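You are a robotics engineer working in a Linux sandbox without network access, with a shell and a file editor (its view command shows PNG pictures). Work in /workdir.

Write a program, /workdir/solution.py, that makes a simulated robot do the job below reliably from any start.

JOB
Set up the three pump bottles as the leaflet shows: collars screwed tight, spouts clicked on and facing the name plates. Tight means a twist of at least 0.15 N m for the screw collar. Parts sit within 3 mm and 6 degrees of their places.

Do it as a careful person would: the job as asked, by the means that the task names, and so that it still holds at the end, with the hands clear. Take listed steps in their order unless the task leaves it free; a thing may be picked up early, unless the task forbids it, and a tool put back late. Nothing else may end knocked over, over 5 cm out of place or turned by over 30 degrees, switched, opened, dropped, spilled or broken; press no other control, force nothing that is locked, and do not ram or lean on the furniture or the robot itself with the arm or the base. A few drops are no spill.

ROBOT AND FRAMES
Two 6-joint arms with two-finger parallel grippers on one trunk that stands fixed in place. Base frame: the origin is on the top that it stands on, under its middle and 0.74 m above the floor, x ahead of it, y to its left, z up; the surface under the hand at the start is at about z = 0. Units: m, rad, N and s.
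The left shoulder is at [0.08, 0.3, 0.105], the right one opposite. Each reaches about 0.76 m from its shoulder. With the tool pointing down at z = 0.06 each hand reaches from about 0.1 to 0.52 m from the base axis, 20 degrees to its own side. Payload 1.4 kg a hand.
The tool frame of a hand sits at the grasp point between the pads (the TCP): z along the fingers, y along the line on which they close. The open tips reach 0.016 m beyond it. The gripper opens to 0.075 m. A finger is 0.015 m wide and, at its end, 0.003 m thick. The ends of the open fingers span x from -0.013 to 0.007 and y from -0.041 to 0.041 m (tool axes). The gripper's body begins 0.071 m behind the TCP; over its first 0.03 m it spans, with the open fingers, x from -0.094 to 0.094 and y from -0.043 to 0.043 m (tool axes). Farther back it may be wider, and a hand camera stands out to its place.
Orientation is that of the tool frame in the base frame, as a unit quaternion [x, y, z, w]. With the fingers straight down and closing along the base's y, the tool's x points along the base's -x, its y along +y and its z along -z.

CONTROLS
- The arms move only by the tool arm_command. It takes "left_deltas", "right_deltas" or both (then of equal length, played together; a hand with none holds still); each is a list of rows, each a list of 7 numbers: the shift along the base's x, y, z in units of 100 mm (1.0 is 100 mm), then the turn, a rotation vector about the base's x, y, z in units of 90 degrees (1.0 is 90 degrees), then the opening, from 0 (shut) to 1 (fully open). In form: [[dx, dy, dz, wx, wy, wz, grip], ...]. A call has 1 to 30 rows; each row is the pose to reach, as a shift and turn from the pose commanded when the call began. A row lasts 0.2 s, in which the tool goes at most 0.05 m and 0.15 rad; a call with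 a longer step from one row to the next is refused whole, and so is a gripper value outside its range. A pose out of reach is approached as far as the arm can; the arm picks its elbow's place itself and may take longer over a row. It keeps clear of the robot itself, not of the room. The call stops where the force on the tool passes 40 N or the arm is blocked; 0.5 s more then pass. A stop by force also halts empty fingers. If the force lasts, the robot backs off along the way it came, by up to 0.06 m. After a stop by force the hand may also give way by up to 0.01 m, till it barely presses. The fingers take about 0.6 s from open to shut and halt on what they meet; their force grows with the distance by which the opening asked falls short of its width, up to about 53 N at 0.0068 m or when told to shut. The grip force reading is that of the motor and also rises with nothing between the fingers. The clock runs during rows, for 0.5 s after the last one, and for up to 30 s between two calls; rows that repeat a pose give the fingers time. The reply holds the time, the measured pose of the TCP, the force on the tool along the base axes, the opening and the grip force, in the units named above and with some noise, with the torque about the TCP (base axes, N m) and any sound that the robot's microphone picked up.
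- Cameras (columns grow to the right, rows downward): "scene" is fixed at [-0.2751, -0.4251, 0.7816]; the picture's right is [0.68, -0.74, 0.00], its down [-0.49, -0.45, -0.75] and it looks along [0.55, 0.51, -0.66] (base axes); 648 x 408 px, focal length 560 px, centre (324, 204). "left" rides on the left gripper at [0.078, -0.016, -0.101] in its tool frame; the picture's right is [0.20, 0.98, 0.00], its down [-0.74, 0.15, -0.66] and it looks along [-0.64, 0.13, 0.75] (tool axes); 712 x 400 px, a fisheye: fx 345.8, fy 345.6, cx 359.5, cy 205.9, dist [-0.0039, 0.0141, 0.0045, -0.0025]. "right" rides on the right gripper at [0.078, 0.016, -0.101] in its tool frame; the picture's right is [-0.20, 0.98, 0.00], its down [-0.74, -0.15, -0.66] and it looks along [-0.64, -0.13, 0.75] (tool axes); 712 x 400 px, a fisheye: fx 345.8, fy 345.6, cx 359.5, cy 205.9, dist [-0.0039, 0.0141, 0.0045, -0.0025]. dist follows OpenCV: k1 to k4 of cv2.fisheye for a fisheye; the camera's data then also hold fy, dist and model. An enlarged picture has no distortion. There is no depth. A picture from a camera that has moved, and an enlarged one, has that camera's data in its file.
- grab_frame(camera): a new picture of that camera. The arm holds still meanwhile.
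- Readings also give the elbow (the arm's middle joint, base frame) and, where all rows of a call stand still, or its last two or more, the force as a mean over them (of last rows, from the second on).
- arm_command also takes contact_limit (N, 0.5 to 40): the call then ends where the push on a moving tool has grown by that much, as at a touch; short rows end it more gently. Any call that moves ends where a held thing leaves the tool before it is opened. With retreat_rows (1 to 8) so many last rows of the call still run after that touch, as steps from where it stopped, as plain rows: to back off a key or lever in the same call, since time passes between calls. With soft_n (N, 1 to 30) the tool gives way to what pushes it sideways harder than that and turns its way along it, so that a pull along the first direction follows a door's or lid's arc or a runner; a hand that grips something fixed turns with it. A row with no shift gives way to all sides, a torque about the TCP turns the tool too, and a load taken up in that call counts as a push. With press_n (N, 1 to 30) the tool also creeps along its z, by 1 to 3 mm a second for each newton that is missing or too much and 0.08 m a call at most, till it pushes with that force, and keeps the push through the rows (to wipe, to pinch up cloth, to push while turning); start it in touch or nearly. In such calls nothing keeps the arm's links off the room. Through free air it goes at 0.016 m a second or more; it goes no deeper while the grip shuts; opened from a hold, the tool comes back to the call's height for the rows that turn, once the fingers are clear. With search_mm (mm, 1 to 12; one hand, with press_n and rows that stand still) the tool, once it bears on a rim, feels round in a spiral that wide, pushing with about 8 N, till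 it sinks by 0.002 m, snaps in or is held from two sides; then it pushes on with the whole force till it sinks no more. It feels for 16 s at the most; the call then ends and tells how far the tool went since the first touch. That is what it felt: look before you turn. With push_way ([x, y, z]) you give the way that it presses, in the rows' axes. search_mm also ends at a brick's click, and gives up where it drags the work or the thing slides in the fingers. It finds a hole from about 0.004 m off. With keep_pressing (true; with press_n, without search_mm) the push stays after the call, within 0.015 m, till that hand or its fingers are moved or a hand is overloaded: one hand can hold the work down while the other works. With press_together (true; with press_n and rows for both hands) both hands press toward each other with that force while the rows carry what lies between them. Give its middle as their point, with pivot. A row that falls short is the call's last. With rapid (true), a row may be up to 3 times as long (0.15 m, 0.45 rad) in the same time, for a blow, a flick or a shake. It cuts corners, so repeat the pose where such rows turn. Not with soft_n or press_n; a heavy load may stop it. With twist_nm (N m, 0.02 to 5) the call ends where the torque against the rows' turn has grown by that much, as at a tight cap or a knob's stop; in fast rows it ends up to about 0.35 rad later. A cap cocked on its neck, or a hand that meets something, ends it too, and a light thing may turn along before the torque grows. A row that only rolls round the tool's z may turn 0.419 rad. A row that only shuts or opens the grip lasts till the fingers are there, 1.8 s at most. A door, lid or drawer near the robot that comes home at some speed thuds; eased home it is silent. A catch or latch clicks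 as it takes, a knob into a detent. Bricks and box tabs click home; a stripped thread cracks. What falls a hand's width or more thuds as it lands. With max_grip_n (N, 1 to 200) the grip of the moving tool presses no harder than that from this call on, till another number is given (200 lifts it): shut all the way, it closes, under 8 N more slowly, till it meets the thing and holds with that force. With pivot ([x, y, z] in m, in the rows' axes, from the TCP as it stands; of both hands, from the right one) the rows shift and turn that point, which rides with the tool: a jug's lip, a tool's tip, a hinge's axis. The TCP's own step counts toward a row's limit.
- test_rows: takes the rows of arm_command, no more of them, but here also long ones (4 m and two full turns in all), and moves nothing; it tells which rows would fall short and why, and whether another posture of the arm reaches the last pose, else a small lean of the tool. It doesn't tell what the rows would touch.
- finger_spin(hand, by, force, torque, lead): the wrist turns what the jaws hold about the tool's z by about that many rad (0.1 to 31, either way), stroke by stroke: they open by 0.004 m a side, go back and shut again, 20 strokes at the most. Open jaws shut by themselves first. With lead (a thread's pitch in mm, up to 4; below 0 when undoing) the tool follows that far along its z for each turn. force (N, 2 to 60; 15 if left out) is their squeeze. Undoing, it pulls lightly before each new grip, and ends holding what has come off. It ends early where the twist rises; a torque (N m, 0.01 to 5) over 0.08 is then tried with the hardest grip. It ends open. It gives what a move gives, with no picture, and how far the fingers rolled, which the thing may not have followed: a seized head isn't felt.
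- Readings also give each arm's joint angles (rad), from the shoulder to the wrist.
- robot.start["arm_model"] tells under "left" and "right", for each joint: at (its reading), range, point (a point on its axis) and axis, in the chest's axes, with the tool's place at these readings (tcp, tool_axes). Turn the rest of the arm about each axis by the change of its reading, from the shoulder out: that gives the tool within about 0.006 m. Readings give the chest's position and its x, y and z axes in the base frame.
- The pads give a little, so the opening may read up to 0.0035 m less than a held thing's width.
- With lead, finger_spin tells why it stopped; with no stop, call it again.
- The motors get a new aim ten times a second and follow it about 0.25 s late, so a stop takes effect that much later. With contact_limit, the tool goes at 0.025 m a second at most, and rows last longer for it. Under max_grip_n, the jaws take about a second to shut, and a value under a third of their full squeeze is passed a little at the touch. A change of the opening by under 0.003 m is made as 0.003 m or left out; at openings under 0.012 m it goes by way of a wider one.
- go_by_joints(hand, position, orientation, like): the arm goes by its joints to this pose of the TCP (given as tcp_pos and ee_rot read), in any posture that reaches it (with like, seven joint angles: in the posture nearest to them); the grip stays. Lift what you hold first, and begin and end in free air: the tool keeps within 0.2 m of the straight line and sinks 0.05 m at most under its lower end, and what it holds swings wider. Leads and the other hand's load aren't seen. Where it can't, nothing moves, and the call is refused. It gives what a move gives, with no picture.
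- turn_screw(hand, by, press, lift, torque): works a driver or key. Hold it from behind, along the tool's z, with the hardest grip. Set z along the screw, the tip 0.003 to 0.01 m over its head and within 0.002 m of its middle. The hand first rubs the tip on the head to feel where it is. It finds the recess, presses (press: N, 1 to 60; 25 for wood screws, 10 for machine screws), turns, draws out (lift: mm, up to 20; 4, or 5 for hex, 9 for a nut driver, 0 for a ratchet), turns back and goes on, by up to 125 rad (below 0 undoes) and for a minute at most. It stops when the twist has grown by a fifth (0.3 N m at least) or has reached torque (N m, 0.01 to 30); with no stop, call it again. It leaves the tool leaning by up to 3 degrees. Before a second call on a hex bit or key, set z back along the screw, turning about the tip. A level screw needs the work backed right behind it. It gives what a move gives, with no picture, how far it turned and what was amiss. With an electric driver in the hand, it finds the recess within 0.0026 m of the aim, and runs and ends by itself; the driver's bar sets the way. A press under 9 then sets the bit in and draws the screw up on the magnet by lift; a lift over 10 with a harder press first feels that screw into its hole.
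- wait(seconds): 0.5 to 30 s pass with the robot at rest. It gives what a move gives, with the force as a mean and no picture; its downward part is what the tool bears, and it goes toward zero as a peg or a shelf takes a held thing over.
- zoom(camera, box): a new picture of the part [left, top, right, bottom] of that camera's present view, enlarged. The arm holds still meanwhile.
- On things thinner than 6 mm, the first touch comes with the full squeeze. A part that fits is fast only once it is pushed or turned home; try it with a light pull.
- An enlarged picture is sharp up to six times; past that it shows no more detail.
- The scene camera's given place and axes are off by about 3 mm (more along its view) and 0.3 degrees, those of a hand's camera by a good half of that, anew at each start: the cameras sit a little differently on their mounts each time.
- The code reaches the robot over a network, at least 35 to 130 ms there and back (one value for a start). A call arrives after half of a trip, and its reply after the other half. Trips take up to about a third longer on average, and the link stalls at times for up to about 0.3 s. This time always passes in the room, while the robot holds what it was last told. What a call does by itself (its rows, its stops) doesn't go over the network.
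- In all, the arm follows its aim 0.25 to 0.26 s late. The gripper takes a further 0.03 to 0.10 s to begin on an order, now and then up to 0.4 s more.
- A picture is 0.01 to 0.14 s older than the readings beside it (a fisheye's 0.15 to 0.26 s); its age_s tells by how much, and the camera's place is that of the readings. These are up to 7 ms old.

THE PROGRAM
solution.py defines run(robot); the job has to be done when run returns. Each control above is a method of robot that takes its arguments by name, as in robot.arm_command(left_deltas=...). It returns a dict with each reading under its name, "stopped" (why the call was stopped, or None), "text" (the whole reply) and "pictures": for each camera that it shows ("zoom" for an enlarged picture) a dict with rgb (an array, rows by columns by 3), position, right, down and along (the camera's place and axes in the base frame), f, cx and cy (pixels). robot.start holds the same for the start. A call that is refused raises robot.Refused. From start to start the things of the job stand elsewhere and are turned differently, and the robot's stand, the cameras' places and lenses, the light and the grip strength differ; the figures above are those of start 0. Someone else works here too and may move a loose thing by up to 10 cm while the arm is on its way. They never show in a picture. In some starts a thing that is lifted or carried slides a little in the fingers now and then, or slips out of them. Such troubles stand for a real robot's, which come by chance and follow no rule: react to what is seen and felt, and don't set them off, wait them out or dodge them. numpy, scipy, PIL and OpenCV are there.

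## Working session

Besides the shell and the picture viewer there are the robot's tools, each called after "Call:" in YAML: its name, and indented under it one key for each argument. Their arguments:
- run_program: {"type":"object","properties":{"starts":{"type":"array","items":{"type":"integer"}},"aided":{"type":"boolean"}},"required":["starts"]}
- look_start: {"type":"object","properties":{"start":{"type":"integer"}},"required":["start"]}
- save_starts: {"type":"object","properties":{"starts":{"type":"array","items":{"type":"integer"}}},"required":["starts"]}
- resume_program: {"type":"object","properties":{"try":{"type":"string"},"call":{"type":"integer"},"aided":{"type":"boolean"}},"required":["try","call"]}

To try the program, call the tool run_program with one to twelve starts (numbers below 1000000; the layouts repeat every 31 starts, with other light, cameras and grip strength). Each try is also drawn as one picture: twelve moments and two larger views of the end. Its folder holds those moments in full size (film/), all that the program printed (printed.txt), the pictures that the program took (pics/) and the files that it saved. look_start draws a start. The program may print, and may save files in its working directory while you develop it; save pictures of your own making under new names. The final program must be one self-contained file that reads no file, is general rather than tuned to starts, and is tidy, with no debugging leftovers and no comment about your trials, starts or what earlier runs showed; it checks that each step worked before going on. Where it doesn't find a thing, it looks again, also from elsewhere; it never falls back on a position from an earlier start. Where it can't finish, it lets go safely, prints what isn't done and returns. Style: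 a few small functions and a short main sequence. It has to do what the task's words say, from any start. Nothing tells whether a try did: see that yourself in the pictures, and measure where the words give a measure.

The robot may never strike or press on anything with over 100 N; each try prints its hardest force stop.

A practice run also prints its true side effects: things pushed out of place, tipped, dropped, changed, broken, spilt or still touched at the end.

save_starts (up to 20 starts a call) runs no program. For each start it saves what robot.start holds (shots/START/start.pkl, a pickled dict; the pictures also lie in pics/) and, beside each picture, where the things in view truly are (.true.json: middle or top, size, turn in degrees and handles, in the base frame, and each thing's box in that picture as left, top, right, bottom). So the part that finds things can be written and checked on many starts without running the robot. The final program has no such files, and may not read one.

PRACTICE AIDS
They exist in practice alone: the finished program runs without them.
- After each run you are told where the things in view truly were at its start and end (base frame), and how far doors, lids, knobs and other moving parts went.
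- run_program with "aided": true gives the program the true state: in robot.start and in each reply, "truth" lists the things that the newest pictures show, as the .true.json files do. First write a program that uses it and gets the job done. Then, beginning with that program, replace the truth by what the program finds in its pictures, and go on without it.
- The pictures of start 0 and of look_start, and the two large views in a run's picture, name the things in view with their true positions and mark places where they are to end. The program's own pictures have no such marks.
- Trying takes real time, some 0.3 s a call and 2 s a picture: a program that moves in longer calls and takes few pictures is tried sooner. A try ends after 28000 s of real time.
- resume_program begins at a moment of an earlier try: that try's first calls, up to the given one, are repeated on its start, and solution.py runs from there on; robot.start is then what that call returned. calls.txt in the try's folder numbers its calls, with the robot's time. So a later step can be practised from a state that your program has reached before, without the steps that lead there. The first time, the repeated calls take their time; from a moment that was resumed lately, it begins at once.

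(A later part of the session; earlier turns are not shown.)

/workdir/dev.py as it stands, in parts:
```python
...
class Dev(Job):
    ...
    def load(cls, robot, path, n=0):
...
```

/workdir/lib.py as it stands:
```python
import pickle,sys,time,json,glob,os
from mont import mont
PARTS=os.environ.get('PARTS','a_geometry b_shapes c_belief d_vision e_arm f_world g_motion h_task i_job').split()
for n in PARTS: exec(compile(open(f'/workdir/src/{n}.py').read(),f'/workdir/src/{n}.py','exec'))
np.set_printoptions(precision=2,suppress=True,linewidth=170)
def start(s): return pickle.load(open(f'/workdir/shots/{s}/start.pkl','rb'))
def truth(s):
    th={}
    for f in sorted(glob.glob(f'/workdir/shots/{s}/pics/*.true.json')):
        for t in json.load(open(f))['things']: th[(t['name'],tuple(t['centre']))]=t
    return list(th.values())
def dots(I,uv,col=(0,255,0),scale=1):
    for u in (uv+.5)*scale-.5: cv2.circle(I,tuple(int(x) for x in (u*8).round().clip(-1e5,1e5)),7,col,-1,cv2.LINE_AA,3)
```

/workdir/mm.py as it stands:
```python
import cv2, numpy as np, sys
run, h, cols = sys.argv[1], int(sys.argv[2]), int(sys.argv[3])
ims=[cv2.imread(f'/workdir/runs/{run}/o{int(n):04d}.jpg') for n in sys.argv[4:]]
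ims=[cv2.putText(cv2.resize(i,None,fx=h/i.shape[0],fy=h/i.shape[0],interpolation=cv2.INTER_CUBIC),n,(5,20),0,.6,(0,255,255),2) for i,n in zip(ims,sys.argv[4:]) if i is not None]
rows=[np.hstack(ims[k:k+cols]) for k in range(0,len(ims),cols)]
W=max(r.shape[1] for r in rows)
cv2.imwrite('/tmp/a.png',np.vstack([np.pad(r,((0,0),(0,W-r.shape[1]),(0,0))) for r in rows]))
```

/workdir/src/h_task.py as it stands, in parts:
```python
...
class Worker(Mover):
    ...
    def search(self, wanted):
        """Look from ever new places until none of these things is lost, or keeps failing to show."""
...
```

```bash
cd /workdir; grep -v ' look ' runs/050_start100/printed.txt | awk '$1+0>=390 && $1+0<=1000 || /^Trouble: (out|the col)/' | cut -c1-170 | head -150
```

```text
 391  773.9   stroke r 140 True Tz [0.09 0.08 0.1  0.14 0.05 0.17 0.32 0.39] left -13 gap 1.2 grip 58 | TRUE [ 354. -115.  109.] foot 101 yaw 94 tilt 0 est [ 356. -109.]
 393  777.8 CHECKPOINT 393
 393  777.8 STEP install
 393  777.8   VERIFY collar 4 | TRUE [487. 118.   8.] foot 0 yaw -75 tilt 0 est [486. 125.]
 397  791.2   VERIFIED True
 397  791.2 PICK collar [486. 125.   0.] left tilt 36 cpu 218
 408  813.1   clasp [-0.8  0.2 -0.5 -0.6 -0.3 -0. ] w 31.2
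 416  825.2   lined [-0.  0.] [-0.6 -0.4  4.8 -0.   0.1  0.2] | TRUE [356. -41. 145.] foot 133 yaw -116 tilt 13 est [356. -34.]
 418  828.8   entered [  3.6   0.2 -10.9   0.2   2.2  -0.1] | TRUE [356. -42. 128.] foot 116 yaw -116 tilt 15 est [357. -35.]
 421  831.8   lined [0. 0.] [-0.9  0.3  4.8 -0.1 -0.3 -0. ] | TRUE [356. -40. 126.] foot 114 yaw -116 tilt 12 est [357. -34.]
 430  845.0   lined [-0.  0.] [-1.1 -0.6  3.  -0.5  0.3  1.2] | TRUE [354. -39. 124.] foot 112 yaw -114 tilt 13 est [355. -32.]
 439  857.9   lined [ 0.2 -0.7] [-0.7 -0.5  4.1 -0.1 -0.2 -0.7] | TRUE [353. -39. 125.] foot 113 yaw -115 tilt 13 est [354. -33.]
 447  869.2   lined [0.5 0.9] [-1.   0.7  4.3  0.1 -0.1 -0.3] | TRUE [354. -38. 125.] foot 113 yaw -114 tilt 13 est [355. -32.]
 455  880.1   lined [-1.1 -0.4] [-1.9 -0.8  4.5 -1.   0.3  1.8] | TRUE [351. -38. 125.] foot 114 yaw -112 tilt 13 est [352. -31.]
 458  885.4   SLID collar [ 0.1 -0.1  0.3  0.3 -5.8 -0.3] | TRUE [352. -39. 124.] foot 114 yaw -112 tilt 7 est [353. -32.]
 467  897.4   lined [ 1.3 -0.5] [-0.1 -0.1  4.4 -0.2 -0.7  0.1] | TRUE [353. -38. 125.] foot 113 yaw -114 tilt 12 est [354. -32.]
 470  902.8   SLID collar [-0.1  0.2  0.3  0.3 -7.9  0. ] | TRUE [353. -38. 123.] foot 114 yaw -114 tilt 4 est [354. -32.]
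 470  902.8   entered [ 1.   0.2  2.1  0.2 -7.9 -0. ] | TRUE [353. -38. 123.] foot 114 yaw -114 tilt 4 est [354. -32.]
Trouble: out of reach
 470  902.8   RECOVER ['insist:1644', 'move:1485', 'enter:1420', 'line_up:1408']
 472  907.4 STOPOVER [140.3  96.4   0.    0.    0.  -88.7] cost 0.7 2.3 cpu 21
 478  940.4   lowered [-1.4  0.8  0.5 -0.4  0.6  0.2] lag [-0.2  0.8  0.7 -1.3 -0.6  0.6] F [-1.  2.  6.] w 31.2
 481  944.5   SITS collar [-0.3  0.1  0.2 -0.1  0.2  0.1] | TRUE [141.  93.   8.] foot 0 yaw -134 tilt 0 est [140.  97.]
 481  944.5 PICK collar [140.  97.   0.] left tilt 30 cpu 275
 490  963.0   clasp [ 0.8  0.5 -1.5  0.3 -0.2  0.1] w 31.2
 498  977.1   lined [0. 0.] [-1.3 -1.5  2.6  0.5 -1.2  0. ] | TRUE [353. -39. 143.] foot 131 yaw -158 tilt 10 est [354. -33.]
 501  983.0   entered [  1.1   1.2 -11.2  -0.4  -0.6   0.1] | TRUE [354. -40. 129.] foot 116 yaw -158 tilt 12 est [355. -34.]
 507  990.3   lined [0. 0.] [-0.8 -0.6  3.4 -0.4  0.3  1.1] | TRUE [354. -40. 125.] foot 112 yaw -157 tilt 12 est [355. -34.]
 516 1003.4   lined [-0.  0.] [-1.2 -1.1  3.8 -0.9 -0.2  1. ] | TRUE [354. -39. 125.] foot 112 yaw -156 tilt 13 est [355. -33.]
 525 1016.8   lined [ 0.5 -0.5] [ 0.3 -0.4  4.2  0.1 -1.  -1.5] | TRUE [352. -39. 125.] foot 113 yaw -158 tilt 11 est [353. -34.]
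 545 1047.2   lined [0. 1.] [-1.  -0.5  3.7  1.8 -0.9 -1.3] | TRUE [351. -37. 125.] foot 113 yaw -157 tilt 10 est [351. -31.]
 554 1060.5   lined [-0.8 -0.9] [-0.4 -1.7  4.5 -0.5 -0.5  1.6] | TRUE [350. -39. 126.] foot 113 yaw -153 tilt 12 est [351. -33.]
 560 1068.8   lined [1.4 0.1] [-0.1  1.   3.8  0.3 -0.2  0.5] | TRUE [352. -38. 125.] foot 113 yaw -156 tilt 11 est [353. -32.]
 575 1091.5   lined [-1.2  1. ] [-2.  -2.3  4.   0.1 -2.   4.4] | TRUE [349. -36. 125.] foot 114 yaw -153 tilt 10 est [349. -30.]
 583 1103.3   lined [ 0.2 -1.7] [ 0.7 -0.2  3.7 -0.1 -0.7  1.6] | TRUE [350. -38. 125.] foot 113 yaw -156 tilt 10 est [351. -32.]
 586 1108.6   SLID collar [-0.3 -0.1 -0.1  2.7 -4.  -0.6] | TRUE [349. -38. 124.] foot 113 yaw -155 tilt 6 est [351. -32.]
 586 1108.6   entered [ 1.2 -0.1  1.8  2.3 -4.2  1.6] | TRUE [349. -38. 124.] foot 113 yaw -155 tilt 6 est [351. -32.]
Trouble: out of reach
 586 1108.6   RECOVER ['insist:1644', 'move:1485', 'enter:1420', 'line_up:1408']
 588 1113.0 STOPOVER [140.3  96.4   0.    0.    0.   -3.3] cost 0.5 2.0 cpu 24
 594 1148.5   lowered [-3.8 -0.5  0.2 -0.2  0.1  0.4] lag [ 0.4  0.9  0.8 -1.7  0.4  0.6] F [2. 2. 6.] w 31.2
 598 1154.0   SITS collar [-2.  -0.3 -0.3 -0.1  0.   0.1] | TRUE [141.  96.   8.] foot 0 yaw -166 tilt 0 est [140.  98.]
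 598 1154.0 PICK collar [140.  98.  -0.] left tilt 30 cpu 347
 608 1174.0   clasp [-0.7  0.9  0.7 -0.2 -1.   0.6] w 31.2
 616 1187.2   lined [0. 0.] [-0.5 -2.3  3.6 -0.1  0.   0. ] | TRUE [348. -37. 144.] foot 132 yaw -172 tilt 11 est [350. -33.]
 618 1190.9   entered [ 1.5 -0.4 -8.3 -0.7  0.7 -0.3] | TRUE [350. -39. 132.] foot 119 yaw -172 tilt 12 est [351. -35.]
 621 1193.8   lined [0. 0.] [-0.5 -1.2  3.7 -0.3  0.4  0.2] | TRUE [351. -39. 125.] foot 113 yaw -171 tilt 11 est [352. -34.]
 631 1208.1   lined [0. 0.] [-0.5 -1.5  3.4  0.7  0.6 -1. ] | TRUE [352. -39. 125.] foot 113 yaw -174 tilt 10 est [353. -35.]
 640 1220.8   lined [-0.4 -0.6] [-0.3 -1.5  3.8 -0.4 -0.9  2.4] | TRUE [352. -39. 125.] foot 113 yaw -171 tilt 10 est [353. -34.]
 646 1229.4   lined [1.  0.3] [-1.   0.2  3.8  0.1 -0.2  0.4] | TRUE [353. -38. 125.] foot 113 yaw -173 tilt 10 est [354. -34.]
 656 1244.0   lined [-1.1  0.6] [-0.4 -2.2  5.3 -0.3 -1.1  1.7] | TRUE [351. -39. 127.] foot 115 yaw -171 tilt 10 est [352. -34.]
 664 1255.1   lined [ 0.5 -1.3] [ 0.5  0.2  3.6  0.  -0.4 -0. ] | TRUE [353. -40. 125.] foot 113 yaw -173 tilt 10 est [354. -35.]
 682 1282.3   lined [0.6 1.4] [-1.5  0.1  3.3  0.5 -0.2  0.6] | TRUE [354. -38. 126.] foot 114 yaw -172 tilt 9 est [355. -34.]
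 685 1286.6   SLID collar [-0.1 -0.1  0.3  5.1 -3.  -0.1] | TRUE [353. -38. 123.] foot 113 yaw -171 tilt 4 est [354. -33.]
 692 1296.3   lined [-1.6 -0.7] [ 0.1 -2.1  3.4 -0.6 -1.2  2.3] | TRUE [351. -39. 125.] foot 113 yaw -169 tilt 10 est [352. -35.]
 695 1302.1   entered [ 1.5 -0.1  1.1  2.7 -2.3  2.9] | TRUE [352. -40. 122.] foot 112 yaw -162 tilt 6 est [353. -36.]
Trouble: out of reach
 695 1302.1   RECOVER ['insist:1644', 'move:1485', 'enter:1420', 'line_up:1408']
 697 1306.5 STOPOVER [160.3  96.4   0.    0.    0.  -32.9] cost 0.8 2.0 cpu 22
 698 1306.5   SLID collar [ 0.5  0.3  0.8  5.9 -3.4 -0.2] | TRUE [363. -53. 140.] foot 128 yaw -162 tilt 10 est [363. -48.]
 703 1339.8   lowered [-3.  -2.2  1.1  2.8 -2.  -0.5] lag [ 0.4  1.4  0.4 -1.4  0.7  0.7] F [2. 1. 6.] w 30.6
 707 1345.7   SITS collar [-2.3 -1.5 -0.4 -0.1  0.   0.1] | TRUE [159.  97.   8.] foot 0 yaw -174 tilt 0 est [160.  99.]
 707 1345.7 PICK collar [160.  99.  -0.] left tilt 30 cpu 413
 715 1362.1   clasp [ 0.6  0.2 -0.8  0.2 -0.2 -0. ] w 31.2
 723 1376.4   lined [ 0. -0.] [ 0.7 -1.5  4.3 -0.1  0.3 -0.7] | TRUE [351. -39. 144.] foot 133 yaw 166 tilt 11 est [353. -36.]
 725 1379.9   entered [ 0.8  0.7 -7.2 -1.8  0.2 -1.2] | TRUE [352. -40. 133.] foot 120 yaw 166 tilt 12 est [353. -37.]
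 728 1382.8   lined [0. 0.] [-0.2 -0.5  3.9  0.1 -0.1  0.2] | TRUE [353. -39. 125.] foot 113 yaw 167 tilt 10 est [354. -36.]
 736 1394.2   lined [-0.  0.] [-0.1 -0.6  4.5 -4.1  0.9  0.9] | TRUE [352. -39. 126.] foot 112 yaw 167 tilt 14 est [353. -36.]
 745 1407.0   lined [ 0.7 -0.2] [-0.4 -0.6  4.7 -0.1 -0.1  1.6] | TRUE [352. -40. 126.] foot 114 yaw 166 tilt 10 est [353. -36.]
 755 1421.3   lined [-0.5  0.8] [-0.2 -1.4  3.1 -0.   0.6 -0.8] | TRUE [351. -39. 124.] foot 113 yaw 162 tilt 10 est [352. -36.]
 763 1432.5   lined [-0.2 -1.2] [ 1.3 -0.8  4.1 -0.4 -0.7  0.7] | TRUE [351. -41. 125.] foot 114 yaw 164 tilt 11 est [352. -38.]
 776 1451.5   lined [1.1 0.9] [-1.1 -0.9  5.4  1.   1.4 -1.7] | TRUE [353. -40. 126.] foot 115 yaw 161 tilt 9 est [354. -37.]
 786 1465.7   lined [-1.6  0.1] [ 1.  -1.7  4.8  0.1 -1.4  0. ] | TRUE [349. -41. 126.] foot 115 yaw 163 tilt 10 est [351. -38.]
 796 1479.8   lined [ 1.2 -1.2] [-0.   0.9  4.4  0.9  0.9  0.2] | TRUE [353. -42. 125.] foot 114 yaw 162 tilt 9 est [355. -39.]
 807 1495.0   lined [-0.   1.9] [-1.5 -2.4  2.7  0.1  1.1 -1.7] | TRUE [352. -38. 124.] foot 113 yaw 160 tilt 9 est [353. -36.]
 817 1509.5   lined [-1.3 -1.5] [ 2.1 -0.7  3.2  0.1 -0.4  0.1] | TRUE [352. -42. 124.] foot 113 yaw 162 tilt 10 est [354. -39.]
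 827 1523.7   lined [2.1 0.2] [-1.1  0.3  3.3  0.2 -0.   0.4] | TRUE [356. -41. 124.] foot 112 yaw 163 tilt 10 est [357. -38.]
 838 1538.6   lined [-1.8  1.3] [-0.1 -3.2  5.2  0.1  0.4 -0.3] | TRUE [352. -39. 127.] foot 115 yaw 162 tilt 10 est [353. -36.]
 848 1552.6   lined [ 0.4 -2.3] [ 1.5 -0.3  6.2  0.5 -1.6  2.1] | TRUE [353. -43. 127.] foot 116 yaw 164 tilt 9 est [354. -40.]
 861 1571.8   lined [1.3 2.1] [-2.9 -1.6  3.6  0.   1.8 -1.9] | TRUE [353. -39. 125.] foot 113 yaw 160 tilt 9 est [355. -36.]
 871 1586.4   lined [-2.4 -0.7] [ 1.8 -1.9  3.7 -0.6 -0.7 -1.1] | TRUE [351. -42. 125.] foot 114 yaw 162 tilt 10 est [352. -39.]
 874 1591.6   entered [ 1.7 -1.4  3.1 -0.2 -1.  -1.2] | TRUE [351. -42. 125.] foot 113 yaw 162 tilt 10 est [352. -39.]
Trouble: the collar does not go in
 874 1591.6   RECOVER ['run:1693', 'insist:1783', 'install:1588', 'enter:1761']
 883 1605.4   lined [0. 0.] [-1.8 -0.9  4.6  0.  -0.2  0.6] | TRUE [355. -40. 145.] foot 133 yaw 179 tilt 10 est [356. -37.]
 885 1608.8   entered [-1.9  1.8 -7.  -1.5  0.4  0.6] | TRUE [356. -41. 133.] foot 121 yaw 180 tilt 11 est [357. -37.]
 891 1616.0   lined [-0.  0.] [ 0.3 -0.6  2.8  0.1  0.4  0.1] | TRUE [354. -43. 124.] foot 112 yaw 178 tilt 9 est [355. -39.]
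 900 1628.4   lined [ 0. -0.] [-0.2 -0.5  4.2 -0.2  1.  -1.6] | TRUE [354. -41. 125.] foot 113 yaw 176 tilt 10 est [355. -38.]
 909 1640.9   lined [0.3 0.6] [-1.  -1.   3.5  0.3  1.  -0.9] | TRUE [353. -39. 125.] foot 113 yaw 176 tilt 9 est [354. -36.]
 918 1653.6   lined [-0.9 -0.3] [ 0.2 -1.8  3.2 -0.5 -0.5  0.6] | TRUE [352. -41. 125.] foot 113 yaw 178 tilt 10 est [353. -37.]
 934 1676.5   lined [ 1.1 -0.5] [-0.3  0.3  2.8  0.9  0.8 -1.7] | TRUE [355. -42. 124.] foot 112 yaw 176 tilt 9 est [356. -39.]
 944 1690.8   lined [-0.6  1.3] [-1.  -2.2  4.2  0.2  0.   0.5] | TRUE [353. -39. 125.] foot 114 yaw 179 tilt 9 est [354. -36.]
 950 1698.9   lined [-0.5 -1.5] [ 1.6 -0.3  4.   0.7 -0.1 -0.4] | TRUE [353. -41. 125.] foot 113 yaw 178 tilt 9 est [354. -38.]
 962 1716.0   lined [1.5 0.8] [-1.9 -0.1  3.1  0.5  0.3  0.7] | TRUE [354. -38. 124.] foot 113 yaw 178 tilt 9 est [355. -35.]
 970 1728.0   lined [-1.8  0.5] [ 0.2 -2.1  3.3  0.  -0.3  1.6] | TRUE [352. -40. 124.] foot 113 yaw 178 tilt 9 est [353. -37.]
 983 1746.9   lined [ 1.1 -1.7] [ 1.   1.1  2.3  0.1 -0.9  1.6] | TRUE [354. -42. 123.] foot 112 yaw 178 tilt 9 est [355. -39.]
 993 1761.0   lined [0.3 2.1] [-1.9 -1.   4.1  0.5  1.1 -2.9] | TRUE [354. -38. 125.] foot 114 yaw 175 tilt 9 est [355. -35.]
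```

```bash
cd /workdir; grep 'SITS pump\|SITS collar\|SITS bottle\|ODD' runs/050_start100/printed.txt | cut -c1-170 | head -30; echo; cat runs/050_*/printed.txt runs/045_*/printed.txt | grep 'SITS pump' | sed 's/.*SITS pump//; s/est.*//' | awk '{print}' | python3 -c "
import sys,re
for l in sys.stdin:
    v=[float(x) for x in re.search(r'\[(.*?)\]',l).group(1).split()]
    if abs(v[3])>2.5 or abs(v[4])>2.5 or 'tilt 0' not in l: print(l.strip())
"; cat replay.py | head -50
```

```text
  53  116.0   SITS bottle [-0.3  1.   0.9 -0.3 -0.   0.5] | TRUE [ 353. -114.   60.] foot 8 yaw -180 tilt 0 est [ 355. -110.]
  87  174.2   SITS bottle [-0.6 -0.3 -0.   0.2 -0.1 -0.4] | TRUE [354.  36.  60.] foot 8 yaw -89 tilt 0 est [354.  41.]
 113  219.7   SITS bottle [-1.   0.3  0.3  0.  -0.3  0.2] | TRUE [354. -40.  60.] foot 8 yaw -180 tilt 0 est [355. -36.]
 143  280.1   SITS pump [-1.2 -1.2  0.4 -0.1  0.2  0. ] | TRUE [353.  35.  86.] foot 24 yaw 32 tilt 0 est [354.  42.]
 169  326.5   SITS pump [-10.1  13.2   1.3   8.9   7.2   0.1] | TRUE [354. -40.  86.] foot 24 yaw 106 tilt 0 est [357. -35.]
 200  378.2   SITS pump [ 0.5  1.  -0.5  0.4 -0.2  0. ] | TRUE [ 354. -114.   86.] foot 24 yaw 30 tilt 0 est [ 355. -108.]
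 232  437.8   SITS collar [ 0.1  0.6 -0.2  0.3  0.1 -0.1] | TRUE [354.  35. 115.] foot 106 yaw -22 tilt 0 est [353.  42.]
 324  629.3   SITS collar [-0.2 -0.2  0.  -0.3  0.2 -0.1] | TRUE [ 353. -114.  115.] foot 107 yaw 75 tilt 0 est [ 356. -108.]
       ODD white pump [355. -40.  86.] foot 24 yaw 111 tilt 0 off 8
 481  944.5   SITS collar [-0.3  0.1  0.2 -0.1  0.2  0.1] | TRUE [141.  93.   8.] foot 0 yaw -134 tilt 0 est [140.  97.]
       ODD white pump [353. -40.  86.] foot 24 yaw 109 tilt 0 off 9
 598 1154.0   SITS collar [-2.  -0.3 -0.3 -0.1  0.   0.1] | TRUE [141.  96.   8.] foot 0 yaw -166 tilt 0 est [140.  98.]
 707 1345.7   SITS collar [-2.3 -1.5 -0.4 -0.1  0.   0.1] | TRUE [159.  97.   8.] foot 0 yaw -174 tilt 0 est [160.  99.]
1037 1825.5   SITS collar [0.3 0.4 0.9 0.2 0.1 0.1] | TRUE [354. -41. 115.] foot 106 yaw 171 tilt 0 est [355. -38.]
       ODD blue square bottle [354.  35.  60.] foot 8 yaw -91 tilt 0 off 9
       ODD white pump [ 354. -115.   86.] foot 24 yaw 35 tilt 0 off 10
       ODD cream square bottle [354. -40.  60.] foot 8 yaw -180 tilt 0 off 10
       ODD white pump [354. -40.  86.] foot 24 yaw 98 tilt 0 off 10
       ODD red square bottle [ 354. -115.   60.] foot 8 yaw 178 tilt 0 off 10
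       ODD white pump [354.  35.  86.] foot 24 yaw 31 tilt 0 off 9
       ODD screw collar [ 354. -115.  109.] foot 100 yaw 67 tilt 0 off 10
       ODD screw collar [354.  35. 109.] foot 100 yaw -25 tilt 0 off 9
       ODD pump spout [342. -48. 150.] foot 139 yaw -60 tilt 0 off 25
       ODD screw collar [354. -40. 109.] foot 100 yaw 166 tilt 0 off 10
       ODD bottle caddy [340. -40.  17.] foot 0 yaw -90 tilt 0 off 9

[-10.1  13.2   1.3   8.9   7.2   0.1] | TRUE [354. -40.  86.] foot 24 yaw 106 tilt 0
"""replay of a run's log: from replay import *; w = replayed('029_start0', 67)"""
import pickle, glob, json, os, sys
from lib import *
exec(compile(open('/workdir/dev.py').read(), '/workdir/dev.py', 'exec'))
def watchdog(s=0): pass
from PIL import Image
class Tape:
    Refused = RuntimeError
    def __init__(s, run, n):
        d = f'/workdir/runs/{run}'; s.L = {e[0]: e for e in pickle.load(open(d + '/log.pkl', 'rb'))}; s.n = n
        pics = [f for f in sorted(glob.glob(d + '/pics/*.png'), key=lambda f: int(os.path.basename(f).split('_')[0])) if not os.path.basename(f).startswith('000')]
        calls = [k for k, e in s.L.items() if e[1] in ('zoom', 'grab_frame')]
        s.pics = dict(zip(calls[::-1], pics[::-1])); s.start = None
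    def picture(s, n):
        f = s.pics[n]; d = json.load(open(f[:-3] + 'json')); d['rgb'] = np.array(Image.open(f).convert('RGB')); return d
    def __getattr__(s, name):
        def call(**k):
            s.n += 1; _, was, k0, r = s.L[s.n]; assert was == name, (s.n, was, name)
            r = dict(r, text='')
            if name in ('zoom', 'grab_frame'): r['pictures'] = {'zoom' if name == 'zoom' else k['camera']: s.picture(s.n)}
            return r
        return call
def replayed(run, n, ck=None):
    os.makedirs('/tmp/rp', exist_ok=True); os.chdir('/tmp/rp')
    cks = sorted(int(os.path.basename(f)[3:-4]) for f in glob.glob(f'/workdir/runs/{run}/ck_*.pkl')); ck = ck or max([c for c in cks if c <= n] or cks[:1])
    return Dev.load(Tape(run, n), f'/workdir/runs/{run}/ck_{ck}.pkl', n)
```

```bash
cd /workdir; awk '$1+0>=160 && $1+0<=180' runs/050_start100/printed.txt | cut -c1-200; awk '$1+0>=409 && $1+0<=421' runs/050_start100/printed.txt | cut -c1-200; ls runs/050_start100/o016* runs/050_start100/o041*; python3 mm.py 050_start100 400 2 169 413 415 416
```

```text
 160   look l z [-0.3  0.2  0.3  0.   0.   0.1] fi89 fi98 bo62 bo82 pu80 ~pu80 pu80 sp74
 160  311.6   lined [-0.  0.] [ 0.5  0.2  6.   0.3 -0.  -0.4] | TRUE [354. -40. 180.] foot 118 yaw 106 tilt 0 est [356. -34.]
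 162   look l z [-0.2  0.2 -0.1 -0.  -0.  -0.1] fi89 fi98 bo68 bo84 pu24? pu80 ~pu92 pu92 sp80
 162  315.1   entered [ -4.1   4.9 -10.6   5.3   3.4  -0.4] | TRUE [355. -42. 163.] foot 100 yaw 106 tilt 2 est [358. -37.]
 164   look l z [-0.3 -0.1  0.4  0.1  0.1  0. ] fi89 fi97 tr100 bo86 bo82 bo84 pu36? pu87 ~pu87 pu87 sp83
 166   look l z [-0.2 -0.8 -0.   0.  -0.   0. ] fi89 fi97 tr92 bo88 bo92 bo88 pu40? pu82 ~pu82 pu82 sp80
 166  322.2   lowered [ 0.5 -0.   0.7 -0.1 -0.  -0.2] lag [-0.2 -1.4  1.  -1.4  0.7  0.6] F [ 4. -7.  3.] w 12.7
 169   look l w [ 0.   0.7 -0.3 -0.1  0.   0. ] tr71? fi88 fi88 bo94 bo100 bo93 pu77 pu63 ~pu85 pu85 co85 sp85
 169  326.5   SITS pump [-10.1  13.2   1.3   8.9   7.2   0.1] | TRUE [354. -40.  86.] foot 24 yaw 106 tilt 0 est [357. -35.]
 169  326.5 CHECKPOINT 169
 169  326.5 STEP install
 169  326.5 PICK pump [419. 221.  10.] left tilt 42 cpu 125
 171   look l w [ 0.1  0.7 -0.1 -0.  -0.  -0.1] tr74? fi88 fi89 ra100 pu69 ~pu69 pu69
 172   look l z [ 0.1  0.   0.  -0.   0.  -0.2] fi100 fi100 ra100 pu74
 174   look l w [ 0.4  1.   0.1 -0.2 -0.1  0. ] tr83? fi88 fi89 ra90 pu78 ~pu80 pu78 co81
 175  338.7   clasp [-0.2 -1.2 -0.1  0.2 -0.3  0.1] w 12.5
 177   look l z [ 0.  0. -0. -0. -0.  0.] fi89 fi99 pu84 ~pu87 pu84
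 179   look l w [ 0. -0.  0.  0. -0.  0.] fi84 fi95 pu48!
 180   look s w  tr99 ra97 bo86 pu49? co78 co98 co99 sp81 sp92 sp95 na98
 410   look l z [ 0.3  0.1 -0.1  0.   0.   0. ] fi89 fi86 ra100 co94 na98
 412   look l w [-0.3  0.9  0.   0.   0.1 -0. ] tr74 fi85 fi84 tr100 ra97 bo76 bo100 bo100 pu89 pu42! pu77 co89 co100 co85 sp84 na86
 413   look l z [ 0.2 -0.   0.1 -0.  -0.   0. ] fi88 fi83 tr100 bo82 bo89 pu80 pu37! pu41? co97 co66 co89 sp83
 415   look s z  tr84 bo91 bo70 pu30? co72
 416   look l z [ 0.5  0.3 -0.2 -0.  -0.1 -0. ] fi89 fi85 tr97 bo89 bo83 bo95 pu29? pu46? pu26? co97 co88 co92 sp83
 416  825.2   lined [-0.  0.] [-0.6 -0.4  4.8 -0.   0.1  0.2] | TRUE [356. -41. 145.] foot 133 yaw -116 tilt 13 est [356. -34.]
 418   look l z [-0.3 -0.2 -0.   0.  -0.   0. ] fi87 fi83 tr96 bo86 bo87 bo97 pu29? pu67 pu18? co96 co88 co91 sp84
 418  828.8   entered [  3.6   0.2 -10.9   0.2   2.2  -0.1] | TRUE [356. -42. 128.] foot 116 yaw -116 tilt 15 est [357. -35.]
 420   look s z  tr87 bo100 bo91 pu28? co80
 421   look l z [ 0.4 -0.5 -0.1  0.2 -0.   0. ] fi86 fi86 tr94 bo90 bo91 bo89 pu14? pu50 pu21? co97 co90 co91 sp82
 421  831.8   lined [0. 0.] [-0.9  0.3  4.8 -0.1 -0.3 -0. ] | TRUE [356. -40. 126.] foot 114 yaw -116 tilt 12 est [357. -34.]
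runs/050_start100/o0160.jpg
runs/050_start100/o0162.jpg
runs/050_start100/o0164.jpg
runs/050_start100/o0166.jpg
runs/050_start100/o0169.jpg
runs/050_start100/o0410.jpg
runs/050_start100/o0412.jpg
runs/050_start100/o0413.jpg
runs/050_start100/o0415.jpg
runs/050_start100/o0416.jpg
runs/050_start100/o0418.jpg
```

```bash
cd /workdir; cat src/d_vision.py
```

```text
# ---------------------------------------------------------------- fitting shapes to pictures

# Information matrix and vector, the twist found, the share of edges that agree, and the share in view.
Fit = collections.namedtuple('Fit', 'H b twist agreement shown')


def camera_pose(data):
    axes = Rotation.from_matrix(np.c_[data['right'], data['down'], data['along']])
    return pose(data['position'], axes.as_rotvec())


def thinned(rows, limit):
    return rows[np.linspace(0, len(rows) - 1, min(limit, len(rows))).astype(int)]


class Picture:
    """All poses and points here are in the camera's frame."""

    def __init__(self, data):
        self.data, self.f, self.size = data, data['f'], np.array(data['rgb'].shape[1::-1])
        image = cv2.GaussianBlur(16 * np.sqrt(data['rgb'].astype(np.float32) + 4), (0, 0), 1)
        self.dx, self.dy = (cv2.Sobel(image, -1, i, 1 - i, scale=1 / 8) for i in (1, 0))
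        levels = np.log(cv2.blur(data['rgb'], (3, 3)) + np.float32(4))
        self.ratios, self.white = levels[..., [0, 2]] - levels[..., 1:2], 0
        self.maps, self.solids, self.balls = {}, [], np.zeros((0, 4))

    def project(self, points):
        data, scale = self.data, 1 / np.maximum(points[..., 2], 1e-3)
        if 'dist' in data:
            radius = np.hypot(points[..., 0], points[..., 1]) + 1e-12
            angle = np.arctan2(radius, points[..., 2])
            scale = angle * np.polyval([*data['dist'][::-1], 1], angle ** 2) / radius
        return points[..., :2] * scale[..., None] * [self.f, data.get('fy', self.f)] + [data['cx'] - .5, data['cy'] - .5]

    def inside(self, points, margin=5):
        pixels = self.project(points)
        return (points[:, 2] > .3 * norm(points, axis=1)) & (pixels > margin).all(1) & (pixels < self.size - margin).all(1)

    def block(self, view, solids, balls):
        """Take note of what may hide things."""
        balls = placed(view, balls)
        self.solids = [(view @ place, size) for place, size in solids]
        self.balls = balls[norm(balls[:, :3], axis=1) > balls[:, 3] + .03]

    def clear(self, points):
        along = (points @ self.balls[:, :3].T / (points ** 2).sum(1)[:, None]).clip(0, 1)
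        miss = norm(along[..., None] * points[:, None] - self.balls[:, :3], axis=2) - self.balls[:, 3]
        return (miss > MM).all(1) & ~hidden(np.zeros(3), points, self.solids, MM)

    def sees(self, points):
        shown = self.inside(points)
        shown[shown] = self.clear(points[shown])
        return shown

    def visible(self, shape, T, limit=300):
        edges = shape.facing(inv(T)[:3, 3])
        shown = self.sees(apply(T, edges[:, :3]))
        return thinned(edges[shown], limit), shown.mean()

    def tints(self, points):
        """Log ratios of red and blue to green."""
        u, v = self.project(points).round().clip(0, self.size - 1).astype(int).T
        return self.ratios[v, u] - self.white

    def around(self, tint):
        """A copy that has edges only in and around the areas of that tint."""
        picture, alike = copy.copy(self), abs(np.log((self.ratios - self.white) @ [1, 1j] / complex(*tint) + 1e-6)) < .65
        near = cv2.dilate(cv2.erode(np.uint8(alike), np.ones((7, 7))), np.ones((19, 19)))[..., None]
        picture.dx, picture.dy, picture.maps = self.dx * near, self.dy * near, {}
        return picture

    def outline(self, edges, T):
        """Pixels of the edge points and the edges' normals there."""
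        pixels = self.project(apply(T, edges[..., :3]))
        along = unit(self.project(apply(T, edges[..., :3] + 1e-4 * edges[..., 3:6])) - pixels)
        return pixels, along[..., ::-1] * [-1, 1]

    def slopes(self, edges, T):
        """How far each edge point moves along its normal with each part of a twist of T."""
        pixels, normals = self.outline(edges, T)
        shifted = self.project(apply(T @ moved(1e-5 * np.eye(6)), edges[:, :3]))
        return ((shifted - pixels) * normals).sum(2).T / 1e-5

    @staticmethod
    def strength(dx, dy, cos, sin):
        across, along = norm(dx * cos + dy * sin, axis=-1), norm(dy * cos - dx * sin, axis=-1)
        return np.maximum(across - along, 0)

    def edge_maps(self, blur):
        """For eight directions, how much nearer than usual each pixel is to an edge of that direction."""
        if not self.maps:
            self.maps[0] = []
            for cos, sin in np.float32(FACES[:8, :2]):
                m = self.strength(self.dx, self.dy, cos, sin)
                ahead, behind = (cv2.warpAffine(m, np.array([[1, 0, k * cos], [0, 1, k * sin]]), m.shape[::-1]) for k in (1, -1))
                self.maps[0].append((m > ahead) * (m >= behind) * m ** 2 / (m ** 2 + 4))
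        if blur not in self.maps:
            near = [cv2.GaussianBlur(m, (0, 0), blur) for m in self.maps[0]]
            self.maps[blur] = np.minimum(np.array([m - cv2.blur(m, (10 * blur + 1,) * 2) for m in near]) * 2.5 * blur, .6)
        return self.maps[blur]

    def lookup(self, edges, T):
        pixels, normals = self.outline(edges, T)
        u, v = np.moveaxis(pixels.round().astype(int), -1, 0)
        return np.round(np.arctan2(normals[..., 1], normals[..., 0]) * 8 / np.pi).astype(int) % 8, v, u

    def agreement(self, maps, way, v, u):
        v_in, u_in = v.clip(0, self.size[1] - 1), u.clip(0, self.size[0] - 1)
        return (maps[way, v_in, u_in] * (v == v_in) * (u == u_in)).mean(-1)

    def match(self, edges, T, sigma):
        """Offset along each normal to the best edge nearby, and its weight."""
        pixels, normals = self.outline(edges, T)
        steps = np.arange(-3 * sigma - 1, 3 * sigma + 1.1, .5)
        lines = [np.float32(pixels[:, None] + steps[:, None] * normals[:, None] + side * normals[:, None, ::-1] * [1, -1])
                 for side in (-1.5, 0, 1.5)]
        dx, dy = (sum(cv2.remap(g, line, None, cv2.INTER_LINEAR) for line in lines) / 3 for g in (self.dx, self.dy))
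        profile = self.strength(dx, dy, normals[:, :1, None], normals[:, 1:, None])
        left, mid, right = profile[:, :-2], profile[:, 1:-1], profile[:, 2:]
        weight = (mid > left) * (mid >= right) * (mid > 1) * mid / (mid + 3) * np.exp(-.5 * (steps[1:-1] / sigma) ** 2)
        offset = steps[1:-1] + .25 * (left - right) / np.minimum(left - 2 * mid + right, -1e-6) * (weight > 0)
        best = np.arange(len(edges)), weight.argmax(1)
        return offset[best], weight[best]

    def search(self, edges, T, S):
        """The most likely twist of T under the prior covariance S, by narrowing a cloud of guesses."""
        rng, G = np.random.default_rng(0), self.slopes(edges, T)
        root = np.linalg.cholesky(S + 1e-12 * np.eye(6))
        cloud = best = rng.standard_normal((3000, 6)) * 1.3
        for _ in range(6):
            spread = np.sqrt(np.mean((G @ root @ np.cov(cloud.T) * (G @ root)).sum(1)))
            if spread < 1.5:
                break
            maps = self.edge_maps(2 ** int(np.clip(np.log2(spread / 3), 0, 3)))
            merit = 60 * self.agreement(maps, *self.lookup(edges, T @ moved(cloud @ root.T))) - .5 * (cloud ** 2).sum(1)
            best = cloud[np.argsort(-merit)[:25]]
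            cloud = np.repeat(best, 40, 0) + rng.multivariate_normal(np.zeros(6), .4 * np.cov(best.T), 1000)
        return root @ best[:5].mean(0) * (len(best) == 25)

    def fit(self, visible, T, S):
        """Fit edges near T, whose twist has the covariance S.  None if they are out of sight."""
        edges, _ = visible(T)
        if len(edges) < 12:
            return None
        d = self.search(thinned(edges, 100), T, S)
        fine = max(1, .3 * MM * self.f / np.median(norm(apply(T, edges[:, :3]), axis=1)))
        for sigma in np.r_[2, 1.5, np.ones(10)] * fine:
            place = T @ moved(d)
            edges, shown = visible(place)
            if len(edges) < 12:
                return None
            (offset, weight), G = self.match(edges, place, sigma), self.slopes(edges, place)
            trust = weight * min(.5, 25 / len(edges)) / (.6 * fine) ** 2
            H, b = G.T * trust @ G, G.T * trust @ (offset + G @ d)
            d, last = S @ np.linalg.solve(np.eye(6) + H @ S, b), d
            if sigma == fine and (d - last) @ H @ (d - last) < .05:
                break
        return Fit(H, b, d, np.mean(weight > .25), shown)

    def scan(self, shape, view, region):
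        """Poses on the table inside the region (low and high corner) where the shape may be, best first."""
        step, found, height = shape.step, [], inv(view)[2, 3]
        n = int(np.clip(.04 * height / step, 4, 14))
        tile = lattice([[-n, -n], [n, n]], 1) * step
        for x, y, _ in lattice(region + n * step, 2 * n * step):
            middle = np.array([[x, y, shape.middle[2]]])
            spots = apply(view, middle + tile)
            keep = (self.inside if shape is LEAFLET else self.sees)(spots) & (norm(spots, axis=1) < 2 * height + .05)
            if not keep.any():
                continue
            du, dv = (self.project(spots[keep]) - self.project(apply(view, middle))).round().astype(int).T[..., None, None]
            maps = self.edge_maps(2 ** int(np.clip(np.log2(step * self.f / norm(spots[0])), shape.radius > .06, 3 - shape.upright)))
            for rests in np.array_split(at(x, y) @ shape.rests, len(shape.rests) // 72 + 1):
                edges = np.array([shape.outline(eye) for eye in inv(view @ rests)[:, :3, 3]])
                way, v, u = self.lookup(edges, view @ rests)
                scores = self.agreement(maps, way, v + dv, u + du)
                found += zip(scores.max(0), pose(tile[keep][scores.argmax(0)]) @ rests)
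        best = []
        for score, T in sorted(found, key=lambda f: -f[0]):
            if len(best) < 10 and score > .05 and all(norm(T[:3, 3] - other[:3, 3]) > .02 for other in best):
                best.append(T)
        return best
```

View /tmp/a.png

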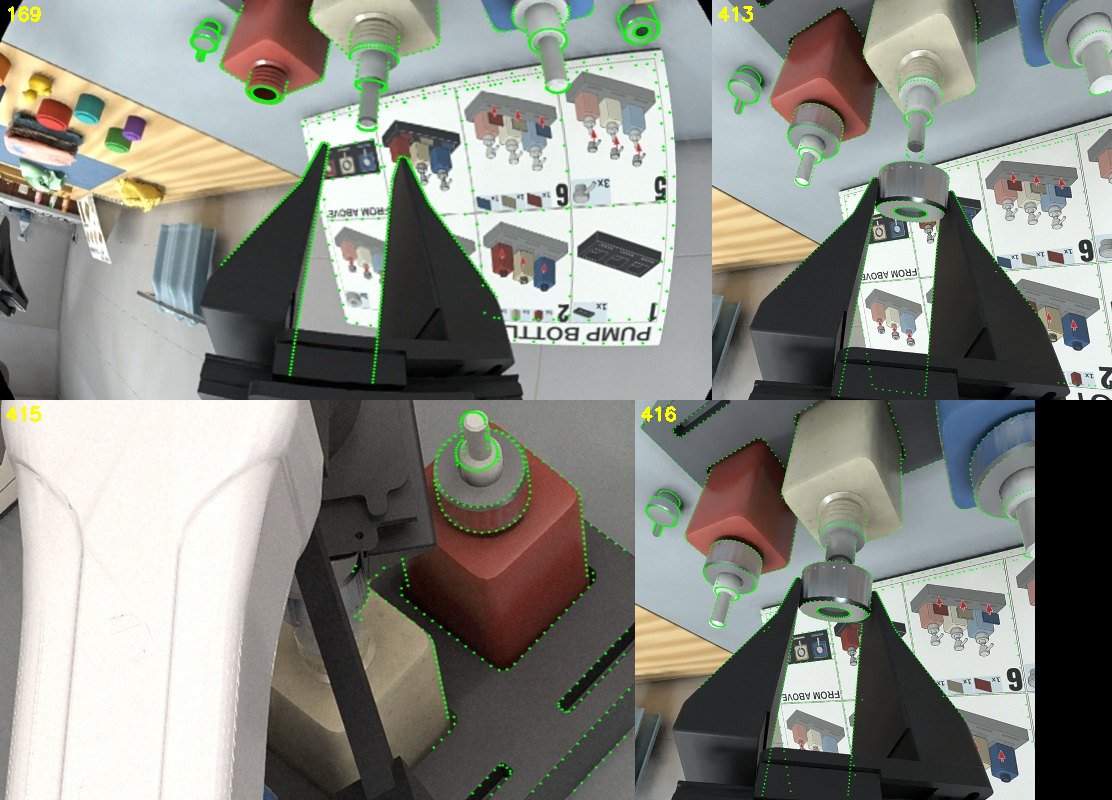

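```bash
cd /workdir; grep -B2 "can't take that pose" runs/04[15]_*/printed.txt runs/050_*/printed.txt | cut -c1-230; python3 - <<'EOF'
import pickle, numpy as np
np.set_printoptions(precision=3, suppress=True, linewidth=200)
for run, ns in (('050_start100', [1166,1167,1168,1169,1222,1223,1224,1225,1226]), ('050_start94',[504,505,506,507,512,513,514])):
    L = {e[0]: e for e in pickle.load(open(f'runs/{run}/log.pkl','rb'))}
    for n in ns:
        _, name, k, r = L[n]; h = 'left' if 'left_deltas' in k else 'right'
        print(n, h, len(k[h+'_deltas']), np.array(k[h+'_deltas'][-1]), {a:b for a,b in k.items() if 'deltas' not in a}, np.array(r[h+'_joint angles']), np.array(r[h+'_tcp_pos']), r[h+'_ft_force'], r[h+'_grip_width'])
EOF
```

```text
runs/045_start38/printed.txt-   [591 arm_command] heard: snap
runs/045_start38/printed.txt- 591 1137.4   press 20 lag [-0.1  5.2  3.6  5.3  0.1 -0.2] F [ 2.  1. 20.] w 24.6
runs/045_start38/printed.txt:   [593 arm_command] right hand out of reach, approached as far as the arm can: row 1 (row 1: the arm can't take that pose from this posture; short by 0.0 m and 0.052 rad)
--
runs/045_start43/printed.txt-   [461 arm_command] heard: snap
runs/045_start43/printed.txt- 461  928.3   press 25 lag [-0.   5.2  4.7  6.4 -0.4 -0.1] F [-1. -1. 20.] w 24.4
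runs/045_start43/printed.txt:   [463 arm_command] right hand out of reach, approached as far as the arm can: row 1 (row 1: the arm can't take that pose from this posture; short by 0.0 m and 0.07 rad)
--
runs/050_start100/printed.txt-   [1166 arm_command] heard: snap
runs/050_start100/printed.txt-1166 2090.6   press 25 lag [ 0.   6.3  4.9  8.2 -4.1 -0.2] F [ 0.  0. 23.] w 24.5
runs/050_start100/printed.txt:   [1168 arm_command] left hand out of reach, approached as far as the arm can: row 1 (row 1: the arm can't take that pose from this posture; short by 0.0 m and 0.087 rad)
--
runs/050_start100/printed.txt-1221 2224.2   press 30 lag [-0.1  7.2  5.4  5.9  5.  -1.4] F [ 1.  1. 26.] w 24.5
runs/050_start100/printed.txt-1222 2226.0   press 35 lag [-0.   8.9  6.9  5.9  5.9 -1.5] F [-2. -1. 31.] w 24.5
runs/050_start100/printed.txt:   [1224 arm_command] right hand out of reach, approached as far as the arm can: row 1 (row 1: the arm can't take that pose from this posture; short by 0.0 m and 0.087 rad)
1166 left 6 [-0.1    0.072 -0.132  0.029  0.039 -0.002  0.   ] {} [0.866 0.281 0.    1.374 1.134 1.951 0.831] [0.342 0.018 0.162] [0.5, 0.7, 21.8] 0.0245
1167 left 4 [ 0.381 -0.294  0.538 -0.12  -0.151  0.006  0.   ] {} [0.866 0.271 0.    1.363 1.127 1.963 0.833] [0.345 0.017 0.17 ] [2.5, -0.8, 7.8] 0.0245
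1168 left 1 [ 0.     0.     0.     0.     0.    -0.     0.533] {'max_grip_n': 60} [0.866 0.271 0.    1.36  1.129 1.97  0.833] [0.346 0.018 0.171] [0.3, 0.0, -0.5] 0.0395
1169 left 8 [ 0.015 -0.011  0.416  0.007  0.006 -0.     0.533] {} [0.873 0.272 0.    1.286 1.223 1.97  0.838] [0.338 0.021 0.187] [-3.2, 5.3, -5.1] 0.0395
1222 right 6 [-0.045 -0.064 -0.161 -0.031  0.023  0.004  0.   ] {} [0.658 0.349 0.    1.302 1.189 1.422 0.157] [ 0.348 -0.038  0.153] [-1.8, -0.4, 31.5] 0.0245
1223 right 4 [ 0.279  0.416  0.71   0.176 -0.131 -0.005  0.   ] {} [0.658 0.333 0.    1.286 1.185 1.419 0.159] [ 0.35  -0.036  0.164] [-1.3, 0.5, 7.0] 0.0245
1224 right 1 [ 0.    0.    0.   -0.    0.   -0.    0.44] {'max_grip_n': 60} [0.658 0.333 0.    1.281 1.187 1.417 0.159] [ 0.35  -0.035  0.166] [1.6, 1.1, 1.5] 0.0325
1225 right 1 [ 0.  0.  0.  0.  0. -0.  0.] {'max_grip_n': 40} [0.658 0.333 0.    1.281 1.187 1.417 0.159] [ 0.35  -0.035  0.166] [1.2, 0.4, 1.3] 0.0247
1226 right 6 [-0.076 -0.122 -0.275 -0.059  0.046 -0.     0.   ] {} [0.654 0.26  0.    1.4   1.077 1.419 0.159] [ 0.35  -0.037  0.163] [-1.9, 0.0, 17.4] 0.0247
504 right 6 [-0.054 -0.034 -0.133 -0.018  0.03  -0.     0.   ] {} [0.593 0.185 0.    1.532 1.171 1.696 0.372] [ 0.345 -0.113  0.145] [-0.8, -1.4, 27.3] 0.0247
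505 right 4 [ 0.378  0.241  0.498  0.098 -0.153 -0.     0.   ] {} [0.588 0.171 0.    1.518 1.166 1.696 0.372] [ 0.349 -0.113  0.153] [-2.7, -1.1, 5.4] 0.0247
506 right 1 [ 0.    0.    0.   -0.   -0.    0.    0.44] {'max_grip_n': 60} [0.592 0.194 0.    1.524 1.182 1.693 0.372] [ 0.345 -0.114  0.144] [0.6, 0.6, 2.1] 0.0326
507 right 1 [ 0.  0.  0. -0. -0.  0.  0.] {'max_grip_n': 40} [0.59  0.194 0.    1.524 1.182 1.693 0.372] [ 0.345 -0.114  0.144] [1.2, 0.4, 3.3] 0.0235
512 right 6 [-0.056 -0.033 -0.125 -0.016  0.026 -0.001  0.   ] {} [0.592 0.215 0.    1.539 1.178 1.693 0.374] [ 0.343 -0.115  0.133] [0.3, -0.4, 24.2] 0.0235
513 right 6 [-0.043 -0.02  -0.125 -0.015  0.023 -0.002  0.   ] {} [0.59  0.211 0.    1.536 1.176 1.689 0.379] [ 0.344 -0.114  0.135] [0.0, -0.1, 5.2] 0.0228
514 right 1 [ 0.     0.     0.    -0.     0.     0.     0.533] {'max_grip_n': 60} [0.59  0.209 0.    1.534 1.176 1.688 0.379] [ 0.344 -0.114  0.136] [0.0, -0.6, 0.7] 0.0398
```

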